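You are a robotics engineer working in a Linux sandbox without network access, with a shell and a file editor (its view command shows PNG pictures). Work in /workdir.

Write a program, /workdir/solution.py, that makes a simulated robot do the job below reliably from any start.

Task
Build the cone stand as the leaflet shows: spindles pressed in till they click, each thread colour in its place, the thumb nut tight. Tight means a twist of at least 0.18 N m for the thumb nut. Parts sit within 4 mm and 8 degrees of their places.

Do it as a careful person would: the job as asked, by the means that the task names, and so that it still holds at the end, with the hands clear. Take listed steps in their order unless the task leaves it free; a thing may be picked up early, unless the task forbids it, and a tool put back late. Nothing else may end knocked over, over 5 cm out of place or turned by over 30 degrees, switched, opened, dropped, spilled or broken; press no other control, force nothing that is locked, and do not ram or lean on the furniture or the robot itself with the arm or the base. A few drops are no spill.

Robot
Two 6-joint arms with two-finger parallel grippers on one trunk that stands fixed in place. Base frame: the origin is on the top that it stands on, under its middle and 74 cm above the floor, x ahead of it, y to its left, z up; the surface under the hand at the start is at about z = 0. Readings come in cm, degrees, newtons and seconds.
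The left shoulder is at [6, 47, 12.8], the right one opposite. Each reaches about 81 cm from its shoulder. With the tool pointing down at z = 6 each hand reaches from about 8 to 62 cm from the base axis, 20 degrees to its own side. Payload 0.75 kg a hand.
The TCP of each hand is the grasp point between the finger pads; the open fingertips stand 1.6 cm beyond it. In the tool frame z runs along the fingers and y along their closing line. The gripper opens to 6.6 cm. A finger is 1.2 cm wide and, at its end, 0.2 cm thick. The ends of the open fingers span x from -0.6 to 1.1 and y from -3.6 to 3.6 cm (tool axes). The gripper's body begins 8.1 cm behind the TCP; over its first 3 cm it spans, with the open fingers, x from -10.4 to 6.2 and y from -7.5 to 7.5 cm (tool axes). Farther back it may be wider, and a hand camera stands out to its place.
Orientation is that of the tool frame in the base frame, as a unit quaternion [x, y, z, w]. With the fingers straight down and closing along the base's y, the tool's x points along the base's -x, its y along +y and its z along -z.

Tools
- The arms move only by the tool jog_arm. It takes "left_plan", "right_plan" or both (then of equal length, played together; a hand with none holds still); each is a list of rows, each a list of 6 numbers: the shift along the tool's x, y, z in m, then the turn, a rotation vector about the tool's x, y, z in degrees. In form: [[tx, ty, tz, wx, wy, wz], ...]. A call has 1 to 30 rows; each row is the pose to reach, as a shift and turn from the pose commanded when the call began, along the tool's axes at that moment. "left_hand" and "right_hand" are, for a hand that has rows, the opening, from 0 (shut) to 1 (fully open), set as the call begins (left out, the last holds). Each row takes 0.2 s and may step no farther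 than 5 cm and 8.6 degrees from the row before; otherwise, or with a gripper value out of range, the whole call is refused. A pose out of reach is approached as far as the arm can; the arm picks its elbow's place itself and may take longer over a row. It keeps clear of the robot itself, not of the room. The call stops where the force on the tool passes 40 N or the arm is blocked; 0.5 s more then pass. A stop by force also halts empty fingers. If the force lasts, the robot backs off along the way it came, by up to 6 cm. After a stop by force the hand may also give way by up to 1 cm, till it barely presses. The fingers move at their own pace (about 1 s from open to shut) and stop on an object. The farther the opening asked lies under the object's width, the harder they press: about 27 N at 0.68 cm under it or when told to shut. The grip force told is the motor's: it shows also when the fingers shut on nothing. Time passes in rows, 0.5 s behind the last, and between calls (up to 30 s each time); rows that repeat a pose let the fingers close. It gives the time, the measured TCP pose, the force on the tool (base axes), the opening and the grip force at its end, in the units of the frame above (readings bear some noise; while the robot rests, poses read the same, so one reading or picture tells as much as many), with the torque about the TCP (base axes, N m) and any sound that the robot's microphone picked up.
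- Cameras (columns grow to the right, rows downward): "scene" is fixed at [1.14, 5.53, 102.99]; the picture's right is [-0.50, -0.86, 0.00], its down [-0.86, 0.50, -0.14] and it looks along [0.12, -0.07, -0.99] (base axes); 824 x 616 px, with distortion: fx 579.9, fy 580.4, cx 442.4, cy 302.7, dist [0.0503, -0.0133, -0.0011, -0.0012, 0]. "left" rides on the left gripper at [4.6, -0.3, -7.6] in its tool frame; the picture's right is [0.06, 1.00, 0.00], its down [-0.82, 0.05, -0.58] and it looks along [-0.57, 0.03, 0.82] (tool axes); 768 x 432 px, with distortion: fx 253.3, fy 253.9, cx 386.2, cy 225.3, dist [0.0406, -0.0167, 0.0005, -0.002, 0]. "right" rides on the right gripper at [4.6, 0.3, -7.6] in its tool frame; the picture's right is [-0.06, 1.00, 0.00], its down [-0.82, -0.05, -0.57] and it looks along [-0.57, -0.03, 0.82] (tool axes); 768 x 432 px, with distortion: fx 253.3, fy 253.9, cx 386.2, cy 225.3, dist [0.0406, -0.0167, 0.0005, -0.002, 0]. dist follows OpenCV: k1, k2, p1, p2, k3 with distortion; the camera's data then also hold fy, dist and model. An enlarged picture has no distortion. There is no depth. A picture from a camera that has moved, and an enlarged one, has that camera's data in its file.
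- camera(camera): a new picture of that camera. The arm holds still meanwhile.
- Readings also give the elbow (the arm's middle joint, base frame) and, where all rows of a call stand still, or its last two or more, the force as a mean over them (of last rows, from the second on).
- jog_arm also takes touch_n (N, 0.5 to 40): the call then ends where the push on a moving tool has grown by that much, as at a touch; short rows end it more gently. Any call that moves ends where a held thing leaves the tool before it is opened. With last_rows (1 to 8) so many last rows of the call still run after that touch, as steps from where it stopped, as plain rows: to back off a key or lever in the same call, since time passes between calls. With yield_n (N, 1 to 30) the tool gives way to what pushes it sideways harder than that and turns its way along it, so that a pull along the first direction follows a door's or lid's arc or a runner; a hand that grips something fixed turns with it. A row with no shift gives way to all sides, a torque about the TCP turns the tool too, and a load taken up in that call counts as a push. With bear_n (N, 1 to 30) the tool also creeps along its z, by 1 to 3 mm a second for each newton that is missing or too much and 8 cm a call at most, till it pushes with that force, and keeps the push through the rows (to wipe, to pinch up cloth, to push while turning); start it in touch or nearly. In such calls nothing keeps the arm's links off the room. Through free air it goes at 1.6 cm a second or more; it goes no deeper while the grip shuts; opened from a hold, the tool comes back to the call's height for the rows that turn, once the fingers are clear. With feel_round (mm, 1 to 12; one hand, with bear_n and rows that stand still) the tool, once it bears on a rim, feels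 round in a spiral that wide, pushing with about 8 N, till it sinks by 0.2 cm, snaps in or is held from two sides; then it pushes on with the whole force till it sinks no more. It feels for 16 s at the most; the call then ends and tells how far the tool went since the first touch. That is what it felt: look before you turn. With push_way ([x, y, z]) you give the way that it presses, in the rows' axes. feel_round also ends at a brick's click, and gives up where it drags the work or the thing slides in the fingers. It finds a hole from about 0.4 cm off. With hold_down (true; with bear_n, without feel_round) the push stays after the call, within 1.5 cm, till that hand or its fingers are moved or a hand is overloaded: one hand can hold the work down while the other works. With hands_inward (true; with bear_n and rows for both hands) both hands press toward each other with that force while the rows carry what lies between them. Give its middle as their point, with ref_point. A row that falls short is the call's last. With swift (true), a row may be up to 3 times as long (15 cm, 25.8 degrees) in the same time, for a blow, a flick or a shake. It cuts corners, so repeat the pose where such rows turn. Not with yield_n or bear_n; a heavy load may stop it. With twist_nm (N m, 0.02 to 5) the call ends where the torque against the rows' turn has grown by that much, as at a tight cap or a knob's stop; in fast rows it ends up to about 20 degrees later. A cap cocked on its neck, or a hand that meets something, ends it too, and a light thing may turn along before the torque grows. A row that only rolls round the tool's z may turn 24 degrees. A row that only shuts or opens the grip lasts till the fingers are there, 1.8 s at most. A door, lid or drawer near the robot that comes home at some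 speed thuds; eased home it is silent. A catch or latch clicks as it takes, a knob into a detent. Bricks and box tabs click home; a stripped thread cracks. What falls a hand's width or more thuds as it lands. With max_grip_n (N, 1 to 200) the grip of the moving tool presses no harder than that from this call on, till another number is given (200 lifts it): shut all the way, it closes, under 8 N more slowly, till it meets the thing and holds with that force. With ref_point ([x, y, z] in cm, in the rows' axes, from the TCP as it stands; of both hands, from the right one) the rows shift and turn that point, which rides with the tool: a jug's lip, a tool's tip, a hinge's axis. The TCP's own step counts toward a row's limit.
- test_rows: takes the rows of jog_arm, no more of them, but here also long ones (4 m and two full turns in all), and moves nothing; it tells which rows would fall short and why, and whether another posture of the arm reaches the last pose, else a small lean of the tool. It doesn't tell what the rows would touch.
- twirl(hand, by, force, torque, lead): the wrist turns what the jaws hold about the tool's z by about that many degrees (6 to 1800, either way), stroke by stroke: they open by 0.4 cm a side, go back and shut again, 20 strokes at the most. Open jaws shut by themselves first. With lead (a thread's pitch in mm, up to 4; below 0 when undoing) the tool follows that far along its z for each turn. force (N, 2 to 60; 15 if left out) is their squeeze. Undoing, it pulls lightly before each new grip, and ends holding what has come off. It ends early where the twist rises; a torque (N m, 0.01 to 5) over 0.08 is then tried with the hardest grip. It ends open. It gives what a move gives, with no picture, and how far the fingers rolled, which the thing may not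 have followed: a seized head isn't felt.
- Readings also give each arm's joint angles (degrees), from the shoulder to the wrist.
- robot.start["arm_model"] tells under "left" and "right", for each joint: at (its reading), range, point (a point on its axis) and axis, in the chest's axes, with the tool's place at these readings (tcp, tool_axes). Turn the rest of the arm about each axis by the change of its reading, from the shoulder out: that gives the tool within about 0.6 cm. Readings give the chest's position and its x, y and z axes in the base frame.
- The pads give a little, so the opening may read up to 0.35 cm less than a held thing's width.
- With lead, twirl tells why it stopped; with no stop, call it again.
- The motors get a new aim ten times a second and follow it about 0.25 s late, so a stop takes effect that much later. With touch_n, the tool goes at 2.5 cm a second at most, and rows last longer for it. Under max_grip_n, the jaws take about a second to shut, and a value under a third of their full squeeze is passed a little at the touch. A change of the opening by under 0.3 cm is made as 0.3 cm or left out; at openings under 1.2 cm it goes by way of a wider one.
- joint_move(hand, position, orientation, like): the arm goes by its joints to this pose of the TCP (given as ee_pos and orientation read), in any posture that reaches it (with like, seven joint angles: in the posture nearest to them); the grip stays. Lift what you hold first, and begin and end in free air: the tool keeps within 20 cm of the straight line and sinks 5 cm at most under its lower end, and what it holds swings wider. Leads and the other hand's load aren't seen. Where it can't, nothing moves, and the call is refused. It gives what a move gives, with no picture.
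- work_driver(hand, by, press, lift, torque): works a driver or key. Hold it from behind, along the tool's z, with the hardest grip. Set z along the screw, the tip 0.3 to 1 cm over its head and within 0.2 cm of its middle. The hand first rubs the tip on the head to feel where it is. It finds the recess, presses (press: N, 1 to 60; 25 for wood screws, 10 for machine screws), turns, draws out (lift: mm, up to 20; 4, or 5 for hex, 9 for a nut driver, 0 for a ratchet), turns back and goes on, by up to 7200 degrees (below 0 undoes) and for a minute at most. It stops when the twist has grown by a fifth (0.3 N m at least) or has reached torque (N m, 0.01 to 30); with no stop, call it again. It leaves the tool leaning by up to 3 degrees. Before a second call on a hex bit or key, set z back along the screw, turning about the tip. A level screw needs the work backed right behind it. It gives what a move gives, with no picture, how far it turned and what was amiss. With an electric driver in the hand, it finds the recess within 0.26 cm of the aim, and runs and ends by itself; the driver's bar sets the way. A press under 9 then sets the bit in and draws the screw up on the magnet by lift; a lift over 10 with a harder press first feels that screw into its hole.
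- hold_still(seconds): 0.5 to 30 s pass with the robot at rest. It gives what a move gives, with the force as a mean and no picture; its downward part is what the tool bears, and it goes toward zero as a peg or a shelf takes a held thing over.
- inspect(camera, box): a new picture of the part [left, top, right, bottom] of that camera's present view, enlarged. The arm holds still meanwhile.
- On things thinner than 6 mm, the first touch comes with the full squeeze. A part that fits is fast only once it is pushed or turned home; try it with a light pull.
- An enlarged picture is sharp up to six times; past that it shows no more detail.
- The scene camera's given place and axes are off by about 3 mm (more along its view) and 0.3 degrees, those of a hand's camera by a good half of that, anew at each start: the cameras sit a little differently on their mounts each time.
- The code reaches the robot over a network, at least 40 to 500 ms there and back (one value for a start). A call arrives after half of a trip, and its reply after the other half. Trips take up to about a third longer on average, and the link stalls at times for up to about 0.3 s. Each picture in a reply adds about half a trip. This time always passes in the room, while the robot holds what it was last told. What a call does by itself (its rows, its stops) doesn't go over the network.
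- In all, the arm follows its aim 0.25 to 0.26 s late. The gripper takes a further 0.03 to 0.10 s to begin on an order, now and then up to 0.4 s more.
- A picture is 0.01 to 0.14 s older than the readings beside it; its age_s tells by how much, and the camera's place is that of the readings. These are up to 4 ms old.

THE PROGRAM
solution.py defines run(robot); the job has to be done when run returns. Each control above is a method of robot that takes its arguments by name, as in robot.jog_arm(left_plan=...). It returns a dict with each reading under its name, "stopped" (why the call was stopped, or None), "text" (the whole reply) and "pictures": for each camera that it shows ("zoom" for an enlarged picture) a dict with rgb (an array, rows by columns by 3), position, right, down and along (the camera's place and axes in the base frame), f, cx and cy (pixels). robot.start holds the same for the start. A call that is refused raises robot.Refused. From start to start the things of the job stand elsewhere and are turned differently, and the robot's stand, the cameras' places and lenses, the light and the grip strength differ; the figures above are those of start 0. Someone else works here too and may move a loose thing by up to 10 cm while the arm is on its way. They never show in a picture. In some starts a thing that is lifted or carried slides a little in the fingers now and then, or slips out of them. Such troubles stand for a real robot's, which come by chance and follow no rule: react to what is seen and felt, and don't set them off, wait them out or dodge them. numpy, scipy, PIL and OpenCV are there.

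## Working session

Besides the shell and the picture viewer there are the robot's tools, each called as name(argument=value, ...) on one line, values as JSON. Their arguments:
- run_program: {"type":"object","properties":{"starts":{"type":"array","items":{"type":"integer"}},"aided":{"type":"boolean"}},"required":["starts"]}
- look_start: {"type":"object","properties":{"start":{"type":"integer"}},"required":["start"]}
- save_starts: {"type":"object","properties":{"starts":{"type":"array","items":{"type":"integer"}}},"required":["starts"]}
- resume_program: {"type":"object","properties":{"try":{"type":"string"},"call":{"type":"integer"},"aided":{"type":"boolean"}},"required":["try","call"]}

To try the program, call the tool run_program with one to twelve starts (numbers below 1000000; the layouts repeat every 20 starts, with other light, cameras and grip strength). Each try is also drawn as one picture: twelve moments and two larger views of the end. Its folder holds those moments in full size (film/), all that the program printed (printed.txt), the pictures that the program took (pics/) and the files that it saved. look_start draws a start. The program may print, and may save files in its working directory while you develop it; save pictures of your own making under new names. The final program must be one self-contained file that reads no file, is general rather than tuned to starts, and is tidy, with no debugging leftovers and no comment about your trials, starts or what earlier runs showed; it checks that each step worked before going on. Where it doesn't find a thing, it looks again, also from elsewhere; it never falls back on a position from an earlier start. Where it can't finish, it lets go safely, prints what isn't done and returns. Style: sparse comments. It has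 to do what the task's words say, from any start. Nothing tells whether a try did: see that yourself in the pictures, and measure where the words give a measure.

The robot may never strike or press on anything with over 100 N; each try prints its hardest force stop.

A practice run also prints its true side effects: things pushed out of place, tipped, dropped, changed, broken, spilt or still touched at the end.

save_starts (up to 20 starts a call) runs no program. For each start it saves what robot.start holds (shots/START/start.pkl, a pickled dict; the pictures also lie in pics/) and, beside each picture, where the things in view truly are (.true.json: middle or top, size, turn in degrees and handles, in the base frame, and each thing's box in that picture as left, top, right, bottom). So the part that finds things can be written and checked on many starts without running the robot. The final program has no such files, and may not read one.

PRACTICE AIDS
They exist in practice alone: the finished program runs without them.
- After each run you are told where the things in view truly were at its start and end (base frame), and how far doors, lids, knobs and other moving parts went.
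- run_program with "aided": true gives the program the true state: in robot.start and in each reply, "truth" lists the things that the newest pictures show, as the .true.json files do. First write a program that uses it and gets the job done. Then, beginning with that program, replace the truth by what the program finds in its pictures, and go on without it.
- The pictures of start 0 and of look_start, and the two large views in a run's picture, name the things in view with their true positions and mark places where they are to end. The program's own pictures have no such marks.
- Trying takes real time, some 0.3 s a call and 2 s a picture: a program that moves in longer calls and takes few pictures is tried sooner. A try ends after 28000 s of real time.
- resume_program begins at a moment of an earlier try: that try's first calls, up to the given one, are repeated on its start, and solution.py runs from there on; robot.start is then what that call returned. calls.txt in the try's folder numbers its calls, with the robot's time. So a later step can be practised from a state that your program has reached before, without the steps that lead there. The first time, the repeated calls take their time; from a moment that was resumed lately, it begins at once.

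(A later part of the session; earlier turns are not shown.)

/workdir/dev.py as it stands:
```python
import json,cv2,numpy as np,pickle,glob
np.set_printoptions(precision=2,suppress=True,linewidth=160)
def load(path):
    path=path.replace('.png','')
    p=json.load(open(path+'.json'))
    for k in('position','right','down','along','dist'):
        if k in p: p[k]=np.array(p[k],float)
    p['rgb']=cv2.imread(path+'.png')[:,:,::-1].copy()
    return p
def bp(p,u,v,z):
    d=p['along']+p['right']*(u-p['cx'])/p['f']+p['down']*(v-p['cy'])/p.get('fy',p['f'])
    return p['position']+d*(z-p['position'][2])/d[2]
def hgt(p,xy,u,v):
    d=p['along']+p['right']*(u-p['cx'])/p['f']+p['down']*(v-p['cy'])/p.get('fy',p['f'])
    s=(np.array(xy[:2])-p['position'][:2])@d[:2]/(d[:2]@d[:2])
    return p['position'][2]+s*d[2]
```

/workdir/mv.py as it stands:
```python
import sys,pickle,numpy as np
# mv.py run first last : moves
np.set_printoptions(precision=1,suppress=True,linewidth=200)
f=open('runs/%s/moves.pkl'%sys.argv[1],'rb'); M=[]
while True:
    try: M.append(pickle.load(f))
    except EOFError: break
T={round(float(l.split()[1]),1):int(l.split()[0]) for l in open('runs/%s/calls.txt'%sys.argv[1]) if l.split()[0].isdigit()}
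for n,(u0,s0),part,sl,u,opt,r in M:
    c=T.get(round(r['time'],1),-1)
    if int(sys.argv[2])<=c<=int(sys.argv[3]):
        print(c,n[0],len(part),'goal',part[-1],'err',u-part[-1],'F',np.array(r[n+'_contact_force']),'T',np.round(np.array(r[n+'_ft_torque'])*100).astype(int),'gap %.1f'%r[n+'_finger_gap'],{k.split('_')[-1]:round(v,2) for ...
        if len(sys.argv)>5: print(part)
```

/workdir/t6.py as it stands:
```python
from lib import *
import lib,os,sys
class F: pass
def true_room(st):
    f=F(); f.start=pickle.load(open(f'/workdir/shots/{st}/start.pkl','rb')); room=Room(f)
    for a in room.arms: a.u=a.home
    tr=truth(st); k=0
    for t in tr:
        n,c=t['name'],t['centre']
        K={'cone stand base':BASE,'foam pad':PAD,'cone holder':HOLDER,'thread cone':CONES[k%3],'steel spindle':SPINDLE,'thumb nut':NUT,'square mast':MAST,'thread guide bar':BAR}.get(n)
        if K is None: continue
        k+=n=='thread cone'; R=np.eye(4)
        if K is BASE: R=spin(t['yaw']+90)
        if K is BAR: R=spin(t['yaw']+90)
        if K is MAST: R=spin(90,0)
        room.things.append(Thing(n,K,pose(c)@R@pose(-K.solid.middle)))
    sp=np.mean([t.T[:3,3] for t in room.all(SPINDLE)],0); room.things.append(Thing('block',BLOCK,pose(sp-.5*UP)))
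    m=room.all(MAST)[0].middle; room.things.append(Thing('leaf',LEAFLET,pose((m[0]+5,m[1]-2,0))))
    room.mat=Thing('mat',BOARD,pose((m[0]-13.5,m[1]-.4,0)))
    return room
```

View /tmp/w/m.jpg

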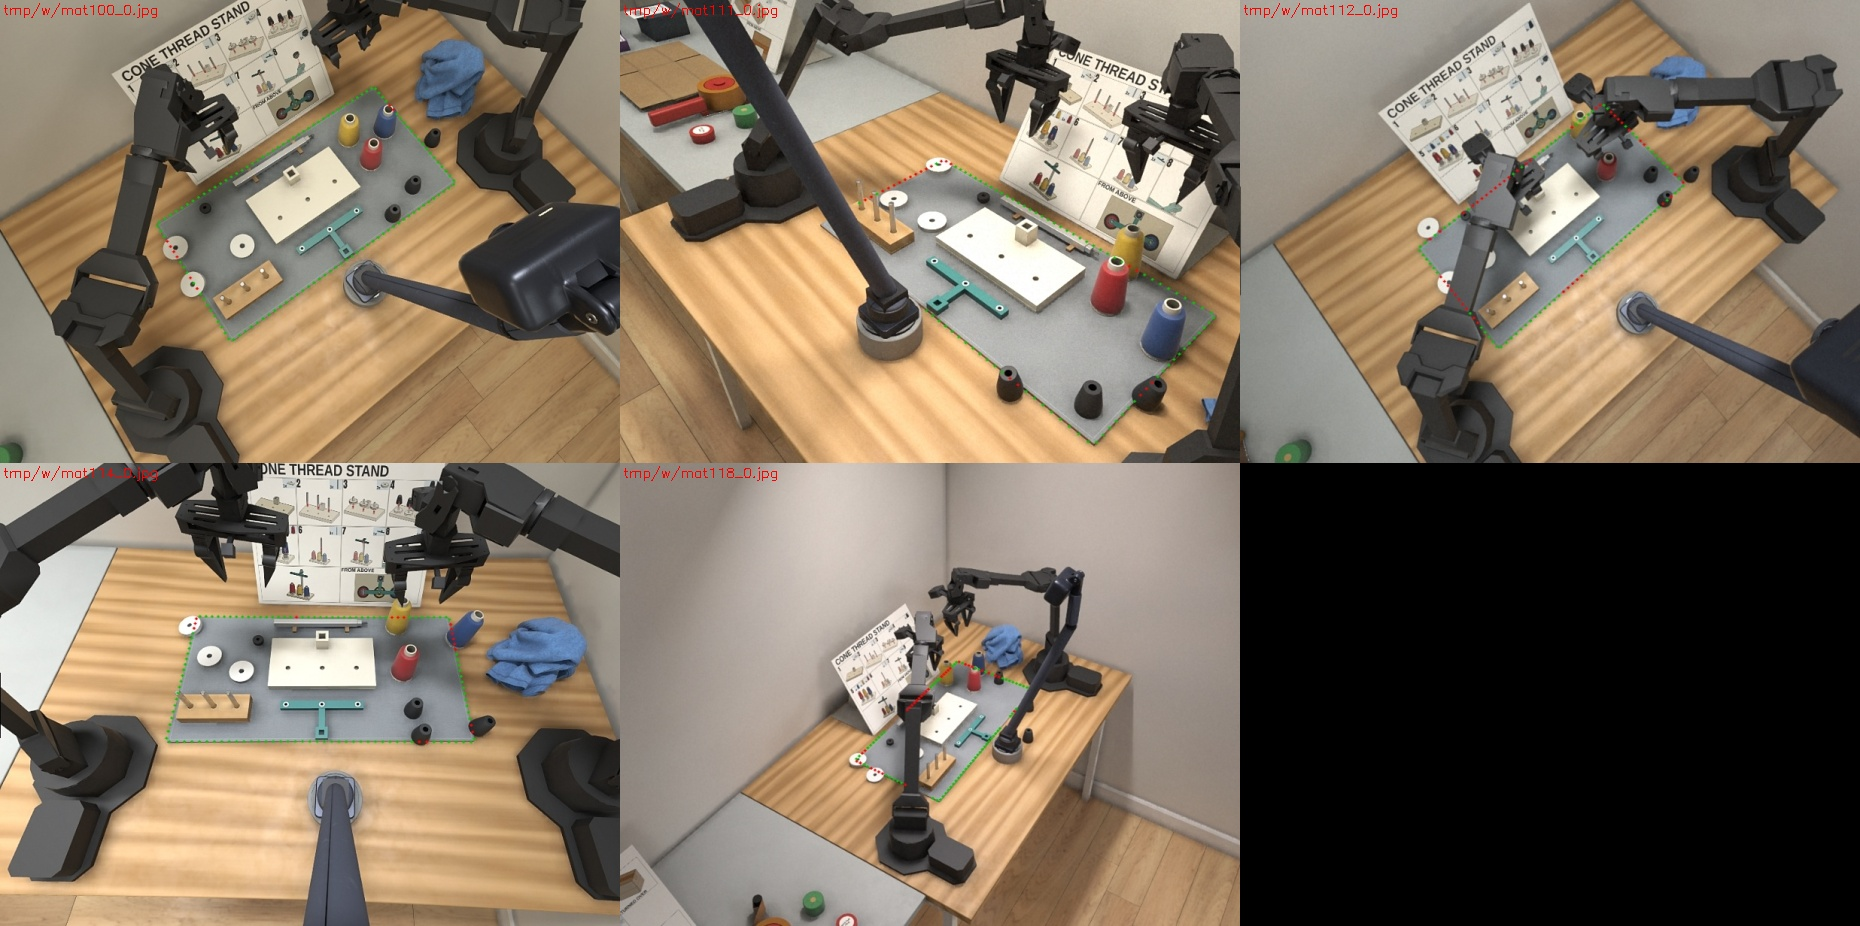

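```bash
cd /workdir && python3 t21.py 020_start103 020_start118; for r in 100 114 117 119; do echo == $r; grep -E 'strokes|stroke |  nut|TROUBLE|test|!!' runs/020_start$r/notes.txt | awk '/strokes/{f=1} f' | sed -E 's/ +/ /g; s/\[ /[/g; s/ \]/]/g' | cut -c1-150 | tail -32; done
```

```text
103 the base is not to be seen
118 base [0.5 1.5] 0 mat [24.3 -1.9] 0.0  pad 8/7 | miss block,red,yellow,blue,pad,holder,mast cone 7/0 cone 6/0 | miss block,blue,pad,holder,mast 42s
== 100
 nut 0.86 0.6
stroke 0 130 None ase -91. 0 bar -91. 6 [29.8, -1.3, 25.4] -167. Fz -0.8 Tz 0.1 gap 2.46 14.7
stroke 1 130 None ase -91. 0 bar -91. 6 [29.8, -1.3, 25.3] 66. Fz 0.3 Tz 0.11 gap 2.52 15.8
stroke 2 130 None ase -91. 0 bar -91. 6 [29.8, -1.2, 25.3] -64. Fz 0.3 Tz 0.12 gap 2.52 16.
 gauge base [0. 0. 0. 0. -0. 0.02] mast [-0. -0. 0. 0.04 -0.02 0.1] bar [-0.01 -0. 0.01 0.04 0.21 0.02] nut [-0. -0. -0.08 0.08 0.01 0.] cam [0.02 0.0
 gauge base [0. 0. -0. 0. -0. 0.] mast [-0. 0. -0. -0. -0.01 0.01] bar [-0. -0. -0. -0.04 0. 0.02] nut [0. -0. -0. 0.01 0.01 0.] cam [-0. 0. -0. -0. 0
 nut 0.88 0.51
stroke 3 130 None ase -91. 0 bar -92. 5 [29.9, -1.2, 25.3] 166. Fz 1.5 Tz 0.11 gap 2.46 15.8
stroke 4 130 None ase -91. 0 bar -91. 6 [29.7, -1.4, 25.2] 40. Fz -0.4 Tz 0.06 gap 2.46 14.8
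stroke 5 130 None ase -91. 0 bar -91. 6 [29.8, -1.2, 25.2] -88. Fz 0. Tz 0.12 gap 2.52 15.4
 gauge base [-0. -0. -0. 0. 0. -0.01] mast [-0. -0. -0. 0.06 0.02 -0.02] bar [-0.01 -0.01 -0.01 0.15 0.17 -0.19] nut [0. -0. -0.1 -0.03 0.02 -0.] cam 
 gauge base [-0. 0. -0. -0. 0. 0.] mast [-0. 0. -0. -0.01 -0.01 0.] bar [-0. -0. -0. -0.04 0.03 0.02] nut [0. 0. -0. 0. 0.01 -0.] cam [-0. 0. -0.01 -0
 nut 0.97 0.41
stroke 6 130 None ase -91. 0 bar -92. 5 [29.8, -1.2, 25.2] 142. Fz 0.5 Tz 0.09 gap 2.49 15.7
stroke 7 130 None ase -91. 0 bar -92. 4 [29.9, -1.2, 25.1] 13. Fz 0.7 Tz 0.11 gap 2.46 15.7
stroke 8 130 None ase -91. 0 bar -91. 3 [29.8, -1.3, 25.1] -114. Fz -0.1 Tz 0.09 gap 2.49 15.
 gauge base [-0. -0. -0. 0. 0. 0.] mast [-0. -0. -0. 0.12 0.03 0.4] bar [0. 0.01 0.01 0.3 2.74 1.43] nut [-0. -0. -0.08 0.07 0.02 0.] cam [-0.02 -0.01
 gauge base [0. 0. -0. -0. -0. -0.] mast [-0. 0. -0. -0.01 -0.02 0.01] bar [-0. 0. -0. -0.01 0.08 0.03] nut [0. -0. -0. 0.02 0.01 0.] cam [-0. 0. -0.0
 nut 0.98 0.33
stroke 9 130 None ase -91. 0 bar -90. 2 [29.8, -1.3, 25.1] 121. Fz 0.1 Tz 0.18 gap 2.52 15.6
 !! right call 807 stopped in row 16 (right hand): the held thing left the tool; the commanded pose is now the measured one
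stroke 10 115 stopped in row 16 (right hand): the held thing ase -91. 0 bar -89. 2 [29.7, -2.2, 25.1] 115. Fz 2. Tz -0.04 gap 0. 24.7
TROUBLE Trouble('a move was refused: row 4 steps farther than a row can; nothing moved') call 808
strokes right 28. 130 0
 gauge base [-0.01 -0.03 -0. 0. -0. -0.03] mast [-0. -0. -0. 1.19 -0.04 0.05] bar [-0. -0.01 -0.03 0.05 0.79 -0.13] nut [0.01 -0.01 -0.05 0.12 -0.04 -
 gauge base [-0. 0. -0. 0. 0. 0.] mast [-0. -0. -0. 0.01 0. 0.05] bar [-0. 0. -0.01 -0.11 0.14 0.06] nut [0. -0. 0.01 0. 0.02 0.] cam [0. -0. -0.02 -0
 gauge base [-0. 0.01 -0. -0. 0. 0.01] mast [-0. 0. -0. -0.12 -0.06 0.06] bar [0. 0.01 -0.01 0.15 0.38 -0.19] nut [0. -0. -0.01 0.07 0.05 0.] cam [0.0
 gauge base [-0. 0. -0. -0. 0. 0.] mast [-0. 0. -0. -0.01 -0.01 0.01] bar [-0. -0. -0. -0.01 0.09 -0.01] nut [-0. -0. -0. 0.03 0.01 0.] cam [0. 0. -0.
 nut 0.97 0.28
 !! right call 820 stopped in row 14 (right hand): the held thing left the tool; the commanded pose is now the measured one
stroke 0 99 stopped in row 14 (right hand): the held thing l ase -96. 0 bar -94. 2 [30.2, -3.1, 25.1] 108. Fz -0.8 Tz -0.01 gap 0. 25.1
TROUBLE Trouble('a move was refused: row 4 steps farther than a row can; nothing moved') call 821
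== 114
== 117
strokes left 20. 180 50
 !! left call 717 heard: thud / stops so far: 1
 !! right call 718 stops so far: 1
 gauge base [0.01 -0.04 0. 0. -0. 0.] mast [0. -0. 0. 0.08 -0.36 -0.44] bar [0.07 -0.02 0. -0.86 -1. -1.82] nut [-0.03 0.01 0.43 -0.45 -0.24 0.] cam [
 gauge base [-0. -0. 0. 0. -0. 0.] mast [-0. -0. -0. -0. -0.05 -0.01] bar [-0. -0. -0.01 0.16 0.08 -0.05] nut [-0. 0. 0.06 -0.01 -0.01 0.] cam [-0.02 
 !! left call 721 stops so far: 1
 gauge base [-0. -0. 0. 0. -0. -0.] mast [-0. -0. -0. 0.2 -0.18 -0.12] bar [-0. -0.01 -0. 0.3 0.04 -0.46] nut [-0. 0. -0.02 -0. -0. 0.] cam [-0.02 0.0
 gauge base [-0. 0. 0. 0. -0. 0.] mast [0. -0. 0. 0.01 -0.02 0.02] bar [0. 0. 0. -0.05 -0.1 0.06] nut [-0. -0. -0.01 0.01 -0. -0.] cam [0. -0. 0.01 0.
 nut 0.15 0.61
 !! left call 723 stops so far: 1
 !! left call 724 stops so far: 1
 !! left call 725 stops so far: 1
TROUBLE Trouble('the fingers missed the thumb nut') call 725
 !! left call 726 stops so far: 1
 !! left call 727 stops so far: 1
 !! right call 728 stops so far: 1
strokes left 20. 190 60
 !! left call 729 stops so far: 1
 !! right call 730 stops so far: 1
 gauge base [0. 0.02 0. 0. 0. 0.04] mast [0. -0. -0. -0.18 0.01 0.04] bar [0.04 0.01 -0. -3.47 -0.14 -0.17] nut [-0.02 -0.01 -0.14 0.11 -0.31 0.] cam 
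 gauge base [-0. 0. 0. -0. 0. -0.] mast [-0. 0. 0. -0.05 0. 0.] bar [-0. 0. 0. -0.08 -0.14 -0.01] nut [0. -0. 0.02 0.01 0.01 -0.] cam [-0. 0.01 0. 0.0
 !! left call 733 stops so far: 1
 gauge base [0.01 0.01 0. -0. 0. 0.05] mast [0. 0. 0. -0.46 0.41 0.42] bar [0. 0.01 0.01 -0.69 0.49 1.6] nut [0. 0. 0.01 -0.08 0.06 -0.] cam [0.1 -0.0
 gauge base [-0. 0. 0. -0. 0. -0.01] mast [0. 0. 0. -0.04 0.01 0.01] bar [-0. 0. -0. 0. -0.03 0.02] nut [0. 0. 0.05 -0. 0.01 -0.] cam [-0.01 -0. 0.02 
 nut 0.28 0.48
 !! left call 735 stops so far: 1
 !! left call 736 stops so far: 1
 !! left call 737 stops so far: 1
TROUBLE Trouble('the fingers missed the thumb nut') call 737
 !! left call 738 stops so far: 1
 !! left call 739 stops so far: 1
 !! right call 740 stops so far: 1
== 119
 nut 0.97 0.33
 !! right call 754 stopped in row 14 (right hand): the held thing left the tool; the commanded pose is now the measured one
stroke 18 98 stopped in row 14 (right hand): the held thing ase -92. 0 bar -92. 2 [37.3, -3.3, 25.1] -45. Fz 1.2 Tz -0.07 gap 0. 21.7
 gauge base [-0.01 -0.01 -0. 0. -0. 0.] mast [-0. -0. -0. 0.79 -0.66 0.21] bar [-0.01 0. -0. 0.41 -0.02 1.27] nut [-0.01 -0.01 0. 0.29 -0.02 0.] cam [
 gauge base [-0. 0. -0. -0. 0. 0.] mast [-0. 0. -0. -0. 0. 0.] bar [-0. 0. -0. -0.03 0.03 0.06] nut [0. -0. -0. 0.02 0.02 0.] cam [0.01 0. -0.01 -0. 0
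 nut 0.9 0.33
 !! right call 760 stopped in row 11 (right hand): the held thing left the tool; the commanded pose is now the measured one
stroke 19 82 stopped in row 11 (right hand): the held thing ase -92. 0 bar -93. 2 [37.3, -3.4, 25.1] -46. Fz 0.9 Tz -0.03 gap 0. 21.8
 gauge base [0.01 0.01 -0. -0. 0. -0.05] mast [0. 0. 0. -0.61 0.06 -0.22] bar [-0. 0.01 0.01 -0.3 0.02 -0.17] nut [0. 0.01 0.02 -0.15 0.02 -0.] cam [-
 gauge base [-0. -0. -0. -0. -0. -0.] mast [-0. 0. -0. -0.03 -0. 0.] bar [0. 0. 0. 0. 0.05 0.06] nut [0. 0. -0. -0.01 0. -0.] cam [0. -0. -0.01 -0.01 
 nut 0.89 0.34
 !! right call 766 stopped in row 11 (right hand): the held thing left the tool; the commanded pose is now the measured one
stroke 20 75 stopped in row 11 (right hand): the held thing ase -92. 0 bar -93. 2 [37.3, -3.5, 25.1] -46. Fz 1.4 Tz 0.05 gap 0. 3.5
TROUBLE Trouble('a move was refused: row 4 steps farther than a row can; nothing moved') call 767
strokes right 42. 480 350
 gauge base [-0. 0.01 -0. -0. 0. -0.] mast [0. 0. -0. -0.47 0.01 -0.17] bar [-0.01 -0.01 -0.03 -0.15 -0.24 -0.02] nut [0. 0.01 -0.03 -0.01 -0.04 -0.] 
 gauge base [-0. -0. -0. -0. 0. 0.] mast [0. -0. -0. -0.02 -0.01 0.01] bar [-0. -0. -0.01 -0.05 0.09 0.07] nut [-0. 0. 0. -0. -0. -0.] cam [0. -0. -0.
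 gauge base [-0.01 0. -0. -0. -0. -0.02] mast [-0. -0. -0. -0.16 0.01 0.02] bar [0.02 0.01 -0.01 0.12 0.21 0.11] nut [0. -0. -0.01 -0.25 0.03 -0.] cam
 gauge base [-0. 0. -0. 0. -0. -0.] mast [-0. -0. -0. 0. -0. -0.01] bar [-0. -0. -0. 0.01 0.06 -0.03] nut [0. 0. 0.01 -0.03 0.01 -0.] cam [-0. -0. -0.
 nut 0.92 0.31
 !! right call 779 stopped in row 12 (right hand): the held thing left the tool; the commanded pose is now the measured one
stroke 0 84 stopped in row 12 (right hand): the held thing l ase -92. 0 bar -93. 2 [37.3, -3.4, 25.1] -46. Fz -0.7 Tz -0.02 gap 0. 21.8
TROUBLE Trouble('a move was refused: row 4 steps farther than a row can; nothing moved') call 780
strokes right 42. 120 0
 gauge base [-0. -0.01 0. 0. -0. -0.04] mast [-0. -0. -0. 0.52 -0.02 -0.17] bar [-0.01 -0.01 -0.01 0.11 -0.41 0.03] nut [0. 0.01 -0.02 0.3 -0.03 0.] c
 gauge base [-0. -0. -0. 0. 0. 0.] mast [-0. -0. -0. -0.01 -0.01 0.02] bar [-0. -0. -0.01 -0.12 0.13 0.15] nut [0. 0. -0. 0.01 0.01 0.] cam [0.01 0. -
 gauge base [-0. 0. -0. -0. -0. -0.02] mast [-0. 0. -0. -0.14 -0.01 0.03] bar [0.02 0.01 -0. 0.14 0.25 0.09] nut [-0. -0. -0.01 -0.07 0.07 -0.] cam [-
 gauge base [-0. -0. -0. 0. -0. -0.01] mast [-0. -0. -0. 0.01 -0. -0.] bar [-0. -0. -0. 0.01 0.05 -0.01] nut [0. 0. 0.01 -0.02 0.02 -0.] cam [-0.01 -0
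 nut 0.97 0.28
 !! right call 792 stopped in row 11 (right hand): the held thing left the tool; the commanded pose is now the measured one
stroke 0 75 stopped in row 11 (right hand): the held thing l ase -92. 0 bar -93. 1 [37.4, -2.9, 25.1] -47. Fz -1.2 Tz 0.04 gap 0. 22.2
TROUBLE Trouble('a move was refused: row 4 steps farther than a row can; nothing moved') call 793
```

```bash
cd /workdir && for r in 119; do grep -E 'strokes|^stroke |  nut [0-9]|TROUBLE|test|!!' runs/020_start$r/notes.txt | grep -v gauge| awk '/strokes/{f=1} f' | sed -E 's/ +/ /g; s/\[ /[/g; s/ \]/]/g' | cut -c1-170 | head -36; done; cat t22.py; cat m_all.py; ls runs/020_start103/pics | head -8; head -5 runs/020_start103/notes.txt; grep -l "stroke" runs/*/notes.txt
```

```text
strokes right 42. 120 0
 nut 0.86 0.82
stroke 0 120 None ase -92. 0 bar -92. 5 [37.5, -2.6, 25.9] -152. Fz -5.5 Tz 0.11 gap 2.53 13.7
stroke 1 120 None ase -92. 0 bar -92. 5 [37.5, -2.6, 25.6] 89. Fz -3. Tz 0.06 gap 2.53 13.7
stroke 2 120 None ase -92. 0 bar -92. 5 [37.5, -2.7, 25.6] -29. Fz -3.3 Tz 0.12 gap 2.53 13.3
 nut 0.89 0.74
stroke 3 120 None ase -92. 0 bar -92. 5 [37.5, -2.7, 25.5] -144. Fz -0.7 Tz 0.12 gap 2.43 13.
stroke 4 120 None ase -92. 0 bar -92. 5 [37.4, -2.8, 25.5] 101. Fz -0.2 Tz 0.15 gap 2.46 14.1
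stroke 5 120 None ase -92. 0 bar -93. 5 [37.5, -2.7, 25.5] -18. Fz -3.8 Tz 0.09 gap 2.46 14.5
 nut 0.89 0.65
stroke 6 120 None ase -92. 0 bar -93. 5 [37.5, -2.6, 25.4] -137. Fz -0.7 Tz 0.11 gap 2.46 12.8
stroke 7 120 None ase -92. 0 bar -93. 5 [37.6, -2.6, 25.4] 102. Fz -4.8 Tz 0.09 gap 2.46 13.2
stroke 8 120 None ase -92. 0 bar -93. 5 [37.6, -2.6, 25.4] -17. Fz -2.5 Tz 0.09 gap 2.46 13.6
 nut 0.86 0.56
stroke 9 120 None ase -92. 0 bar -93. 5 [37.6, -2.7, 25.3] -137. Fz 0. Tz 0.09 gap 2.46 12.4
stroke 10 120 None ase -92. 0 bar -93. 5 [37.6, -2.6, 25.3] 103. Fz -0.7 Tz 0.09 gap 2.46 12.6
stroke 11 120 None ase -92. 0 bar -93. 5 [37.6, -2.6, 25.3] -17. Fz -3.3 Tz 0.1 gap 2.46 13.7
 nut 0.85 0.47
stroke 12 120 None ase -92. 0 bar -93. 5 [37.5, -2.6, 25.2] -137. Fz -2.9 Tz 0.13 gap 2.46 13.4
stroke 13 120 None ase -92. 0 bar -93. 5 [37.5, -2.7, 25.2] 103. Fz -2.4 Tz 0.1 gap 2.46 13.9
stroke 14 120 None ase -92. 0 bar -93. 4 [37.6, -2.8, 25.2] -17. Fz -1.7 Tz 0.08 gap 2.46 12.5
 nut 0.86 0.38
stroke 15 120 None ase -92. 0 bar -92. 4 [37.4, -2.7, 25.1] -137. Fz -4.1 Tz 0.09 gap 2.46 12.7
stroke 16 120 None ase -92. 0 bar -94. 1 [37.8, -2.7, 25.1] 103. Fz 0. Tz 0.12 gap 2.46 13.9
stroke 17 120 None ase -92. 0 bar -94. 0 [37.7, -2.8, 25.1] -17. Fz -3.7 Tz 0.11 gap 2.46 13.1
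 nut 0.97 0.33
 !! right call 754 stopped in row 14 (right hand): the held thing left the tool; the commanded pose is now the measured one
stroke 18 98 stopped in row 14 (right hand): the held thing ase -92. 0 bar -92. 2 [37.3, -3.3, 25.1] -45. Fz 1.2 Tz -0.07 gap 0. 21.7
 nut 0.9 0.33
 !! right call 760 stopped in row 11 (right hand): the held thing left the tool; the commanded pose is now the measured one
stroke 19 82 stopped in row 11 (right hand): the held thing ase -92. 0 bar -93. 2 [37.3, -3.4, 25.1] -46. Fz 0.9 Tz -0.03 gap 0. 21.8
 nut 0.89 0.34
 !! right call 766 stopped in row 11 (right hand): the held thing left the tool; the commanded pose is now the measured one
stroke 20 75 stopped in row 11 (right hand): the held thing ase -92. 0 bar -93. 2 [37.3, -3.5, 25.1] -46. Fz 1.4 Tz 0.05 gap 0. 3.5
TROUBLE Trouble('a move was refused: row 4 steps farther than a row can; nothing moved') call 767
strokes right 42. 480 350
from t6 import *
for st in map(int,sys.argv[1:]):
    os.chdir('/workdir'); room=true_room(st); os.chdir('/tmp/w'); t0=time.time()
    for name,K,seat,how in steps(room):
        t=room.loose(K)[0]; t.T=seat.T; t.carrier=seat.carrier
        if K is BAR: t.T=t.T@pose((0,0,.2))@spin(-5,1)
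    axis=Seat(seat.carrier,pose(TENON*UP),1.)
    def at(grip,angle,height): return axis.above(pose(axis.T[:3,3],room.base.T)@spin(angle)@grip.T,height)
    arm,g,a,b=strokes_for(room,t,at)
    U=np.array([arm.joints_for(at(g,x,.4)) for x in np.arange(b,a+1,8)])
    print(st,arm.name,round(angle_of(g.T[:3,2],-UP)),a,b,a-b,'u4min %.0f u2min %.0f'%(U[:,4].min(),U[:,2].min()),'step',abs(np.diff(U,axis=0)).max(0).round(),'%.0fs'%(time.time()-t0),flush=True)
def nut_test(room, arm, at, grip, first, height):
    dev_save(room, 'tight')
    for squeeze in (8, 12, 16, 22):
        arm.jaws(0, max_grip_n=squeeze)
        for a in (8, 16, 24):
            arm.play([arm.joints_for(at(grip, first - a + k, height)) for k in (4, 0, 0, 0)], touching=True); DEV.nut(arm, 'test %d %d' % (squeeze, a))
        arm.play([arm.pushed] * 3 + [arm.joints_for(at(grip, first - a, height)) for a in (18, 12, 6, 0)], 3.9); DEV.nut(arm, 'test back')
DEV.nut_test = nut_test
run = dev_guard(run)
000_left.json
000_left.png
000_right.json
000_right.png
000_scene.json
000_scene.png
004_scene.json
004_scene.png
found base 0.88 [36.09 -2.49  2.94] 0.15 [0.88 0.67 0.54]
found leaflet 1. [60.29 -2.5  13.28] 0.17 [1.   0.57 0.56]
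found red cone 0.82 [ 32.27 -20.57   5.16] 0.1 [0.82 0.5  0.38]
found guide bar 0.92 [22.14 -2.64  1.13] -179.87 [0.92 0.67 0.49]
found foam pad 0.96 [34.79 17.08  0.99] -0. [0.96 0.96 0.63]
runs/020_start100/notes.txt
runs/020_start104/notes.txt
runs/020_start117/notes.txt
runs/020_start119/notes.txt
```

```bash
cd /workdir && for r in 104; do grep -E 'strokes|^stroke |  nut [0-9]|TROUBLE|test|!!' runs/020_start$r/notes.txt | grep -v gauge| awk '/strokes/{f=1} f' | sed -E 's/ +/ /g; s/\[ /[/g; s/ \]/]/g' | cut -c1-170 | tail -26; done; ls runs/020_start103/pics | grep scene.png; tail -22 runs/020_start119/printed.txt | cut -c1-250; ls runs/020_start119
```

```text
strokes left 57. 370 240
 nut 0.93 0.84
TROUBLE Trouble('a move was refused: row 1 steps farther than a row can; nothing moved') call 751
strokes left 57. 370 240
 !! left call 755 heard: thud
 nut 0.49 1.12
TROUBLE Trouble('the fingers missed the thumb nut') call 762
strokes left 50. 370 240
 nut 0.36 1.06
TROUBLE Trouble('the fingers missed the thumb nut') call 774
000_scene.png
004_scene.png
008_scene.png
058_scene.png
131_scene.png
158_scene.png
324_scene.png
371_scene.png
372_scene.png
379_scene.png
380_scene.png
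387_scene.png
392_scene.png
399_scene.png
406_scene.png
Stopped, as a move was refused: row 4 steps farther than a row can; nothing moved. Not done: thumb nut.
cal.pkl
calls.txt
f001_spindle_0.jpg
f002_gaugespindle_0.jpg
f002_gaugespindle_1.jpg
f003_gaugespindle_0.jpg
f003_gaugespindle_1.jpg
f004_gaugespindle_0.jpg
f004_gaugespindle_1.jpg
f005_spindle_0.jpg
f006_gaugespindle_0.jpg
f006_gaugespindle_1.jpg
f007_gaugespindle_0.jpg
f007_gaugespindle_1.jpg
f008_gaugespindle_0.jpg
f008_gaugespindle_1.jpg
f009_spindle_0.jpg
f010_gaugespindle_0.jpg
f010_gaugespindle_1.jpg
f011_gaugespindle_0.jpg
f011_gaugespindle_1.jpg
f012_gaugespindle_0.jpg
f012_gaugespindle_1.jpg
f013_foampad_0.jpg
f014_foampad_0.jpg
f015_gaugefoampad_0.jpg
f015_gaugefoampad_1.jpg
f016_gaugefoampad_0.jpg
f016_gaugefoampad_1.jpg
f017_gaugefoampad_0.jpg
f017_gaugefoampad_1.jpg
f018_foampad_0.jpg
f019_gaugefoampad_0.jpg
f019_gaugefoampad_1.jpg
f020_gaugefoampad_0.jpg
f020_gaugefoampad_1.jpg
f021_gaugefoampad_0.jpg
f021_gaugefoampad_1.jpg
f022_foampad_0.jpg
f023_gaugefoampad_0.jpg
f023_gaugefoampad_1.jpg
f024_gaugefoampad_0.jpg
f024_gaugefoampad_1.jpg
f025_gaugefoampad_0.jpg
f025_gaugefoampad_1.jpg
f026_coneholder_0.jpg
f027_gaugeconeholder_0.jpg
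f027_gaugeconeholder_1.jpg
f028_gaugeconeholder_0.jpg
f028_gaugeconeholder_1.jpg
f029_gaugeconeholder_0.jpg
f029_gaugeconeholder_1.jpg
f030_coneholder_0.jpg
f031_gaugeconeholder_0.jpg
f031_gaugeconeholder_1.jpg
f032_gaugeconeholder_0.jpg
f032_gaugeconeholder_1.jpg
f033_gaugeconeholder_0.jpg
f033_gaugeconeholder_1.jpg
f034_coneholder_0.jpg
f035_gaugeconeholder_0.jpg
f035_gaugeconeholder_1.jpg
f036_gaugeconeholder_0.jpg
f036_gaugeconeholder_1.jpg
f037_gaugeconeholder_0.jpg
f037_gaugeconeholder_1.jpg
f038_guidebar_0.jpg
f039_yellowcone_0.jpg
f040_gaugeyellowcone_0.jpg
f040_gaugeyellowcone_1.jpg
f041_gaugeyellowcone_0.jpg
f041_gaugeyellowcone_1.jpg
f042_gaugeconeholder_0.jpg
f042_gaugeconeholder_1.jpg
f043_redcone_0.jpg
f044_gaugeredcone_0.jpg
f044_gaugeredcone_1.jpg
f045_gaugeredcone_0.jpg
f045_gaugeredcone_1.jpg
f046_gaugeconeholder_0.jpg
f046_gaugeconeholder_1.jpg
f047_bluecone_0.jpg
f048_gaugebluecone_0.jpg
f048_gaugebluecone_1.jpg
f049_gaugebluecone_0.jpg
f049_gaugebluecone_1.jpg
f050_gaugeconeholder_0.jpg
f050_gaugeconeholder_1.jpg
f051_mast_0.jpg
f052_gaugemast_0.jpg
f052_gaugemast_1.jpg
f053_gaugemast_0.jpg
f053_gaugemast_1.jpg
f054_gaugemast_0.jpg
f054_gaugemast_1.jpg
f055_guidebar_0.jpg
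f056_gaugeguidebar_0.jpg
f056_gaugeguidebar_1.jpg
f056_gaugeguidebar_2.jpg
f057_gaugeguidebar_0.jpg
f057_gaugeguidebar_1.jpg
f058_gaugeguidebar_0.jpg
f058_gaugeguidebar_1.jpg
f058_gaugeguidebar_2.jpg
f059_gaugeguidebar_0.jpg
f059_gaugeguidebar_1.jpg
f060_gaugeguidebar_0.jpg
f060_gaugeguidebar_1.jpg
f061_gaugeguidebar_0.jpg
f061_gaugeguidebar_1.jpg
f062_thumbnut_0.jpg
f063_gaugethumbnut_0.jpg
f063_gaugethumbnut_1.jpg
f063_gaugethumbnut_2.jpg
f064_gaugethumbnut_0.jpg
f064_gaugethumbnut_1.jpg
f065_gaugethumbnut_0.jpg
f065_gaugethumbnut_1.jpg
f066_gaugethumbnut_0.jpg
f066_gaugethumbnut_1.jpg
f067_gaugethumbnut_0.jpg
f068_gaugethumbnut_0.jpg
f069_gaugethumbnut_0.jpg
f070_gaugethumbnut_0.jpg
f071_gaugethumbnut_0.jpg
f072_gaugethumbnut_0.jpg
f073_gaugethumbnut_0.jpg
f074_gaugethumbnut_0.jpg
f074_gaugethumbnut_1.jpg
f075_gaugethumbnut_0.jpg
f075_gaugethumbnut_1.jpg
f076_gaugethumbnut_0.jpg
f076_gaugethumbnut_1.jpg
f077_gaugethumbnut_0.jpg
f078_gaugethumbnut_0.jpg
f078_gaugethumbnut_1.jpg
f079_gaugethumbnut_0.jpg
film
film.png
moves.pkl
notes.txt
pics
printed.txt
solution.py
state_ready.pkl
state_step0.pkl
state_step1.pkl
state_step10.pkl
state_step11.pkl
state_step12.pkl
state_step13.pkl
state_step14.pkl
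state_step2.pkl
state_step3.pkl
state_step4.pkl
state_step5.pkl
state_step6.pkl
state_step7.pkl
state_step8.pkl
state_step9.pkl
```

```bash
cd /workdir && grep -n -A14 'STATE step13' runs/020_start117/notes.txt | head -3; awk '/STATE step13/{f=1} f' runs/020_start117/notes.txt | grep -vE 'gauge|trim|stops so far: 1$' | sed -E 's/ +/ /g; s/\[ /[/g; s/ \]/]/g' | cut -c1-170 | head -24; python3 mv.py 020_start117 708 718 | cut -c1-220
```

```text
864:STATE step13 call 601 time 861.9
865-plan thumb nut left 1.13 4.8 tilt 20. at [0.   0.   1.38] [-42.98  12.78 116.86  -0.97  30.53   3.68]
866-  !! left call 603 stops so far: 1
STATE step13 call 601 time 861.9
plan thumb nut left 1.13 4.8 tilt 20. at [0. 0. 1.38] [-42.98 12.78 116.86 -0.97 30.53 3.68]
locate thumb nut 0.88 [0.91 0.89] moved [-0.09 0.05 0.09] z 0.67 free 0.75 [-0.04 0.03 0.05]
grip thumb nut 2.48 2.6 [-0.07 -0.1 0.06] 22.6
explore [1.59 2.2]
 explored 48 4
watch 4.68 [-120. 71.]
watch 4.19 [-60. 71.]
lined thumb nut [1. 0.84 0.92 0.68] [-0.16 -0.27 0.09] [-0.38 0.92 -0.07] release 0.
 sunk 0.02 [-0.01 0.17] Fz 4.8
 sunk -0.78 [-0.07 0.06] Fz 1.3
watch 8.05 [-120. 62.]
 is in 0.8 -0.74 [0.07 -0.04] 0.76
 sunk -0.73 [0.07 0.01] Fz 5.5
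watch 7.09 [-120. 71.]
SEATED? thumb nut 0.75 [0.02 0. 0.05] [0.18 0.04 -0.]
 TRUE thumb nut [29.5, 2.8, 25.7] 131. 1 [24.9, 26.4]
STATE step14 call 640 time 924.3
strokes left 20. 190 60
watch 7.46 [-90. 62.]
 nut 0.77 0.75
stroke 0 130 None ase 88. 0 bar 87. 5 [29.4, 2.8, 25.6] 2. Fz 0.4 Tz 0.11 gap 2.51 12.9
stroke 1 130 None ase 88. 0 bar 87. 5 [29.4, 2.8, 25.6] -129. Fz 0.7 Tz 0.07 gap 2.51 13.1
stroke 2 130 None ase 88. 0 bar 86. 5 [29.3, 2.8, 25.5] 102. Fz -0.1 Tz 0.12 gap 2.44 13.
708 l 20 goal [-70.1  28.6  44.   21.6 101.9 -73.3] err [ 0.2 -0.3  0.5 -0.3 -0.4  0. ] F [-2.   8.  -4.6] T [ 1 -1 -6] gap 3.9 {'hand': 0.59} 
710 l 2 goal [-69.9  28.2  44.8  20.6 100.6 -73.5] err [-0.   0.4 -0.8 -0.   0.3  0.1] F [-1.5  6.2 -2.9] T [ 2 -2  3] gap 3.9 {} 
711 l 3 goal [-69.9  28.6  44.   20.6 101.  -73.4] err [-0.  -0.   0.  -0.  -0.4 -0.1] F [ 1.7 -2.2  3.9] T [26 15  3] gap 2.5 {'n': np.int64(15), 'hand': 0.0} 
712 l 18 goal [-56.2  25.4  49.2 -16.1  96.4  61.8] err [-0.5 -1.5  2.8  1.  -2.6 -4.8] F [ 3.7 -6.   6.9] T [19 11 -9] gap 2.5 {'nm': 0.22} stopped in row 17 (left hand): the torqu
713 l 5 goal [-55.7  25.1  44.4 -15.6 100.2  56.1] err [-0.4 -0.6  1.   0.5 -0.3 -0.6] F [-4.6  5.9 -7.9] T [-16 -11  -3] gap 2.5 {} 
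714 l 22 goal [-12. -25. 105.   0.  85.   0.] err [ 0.3  0.1 -0.4 -0.4  0.5  0.4] F [ 3.1 -1.   0.6] T [ 2  3 -3] gap 2.5 {} 
715 r 18 goal [ 12. -25. 105.   0.  85.   0.] err [-0.2 -0.2  0.1  0.7 -0.3 -0.1] F [3.9 1.1 2.2] T [ 2 -4  8] gap 6.6 {} 
716 l 19 goal [-71.3  27.1  41.1  21.  103.1 -63.6] err [ 0.1  0.2 -0.1 -0.2 -0.2  0.1] F [-1.6  8.2 -4.7] T [-1  0  1] gap 3.9 {'hand': 0.59} 
717 r 18 goal [ 48.7   1.8  79.5  25.1  70.4 -44.2] err [-0.   0.2  0.6 -0.1 -0.1 -0.3] F [-2.6 -3.9 -2.7] T [-6  1 -7] gap 6.6 {'hand': 1.0} 
```

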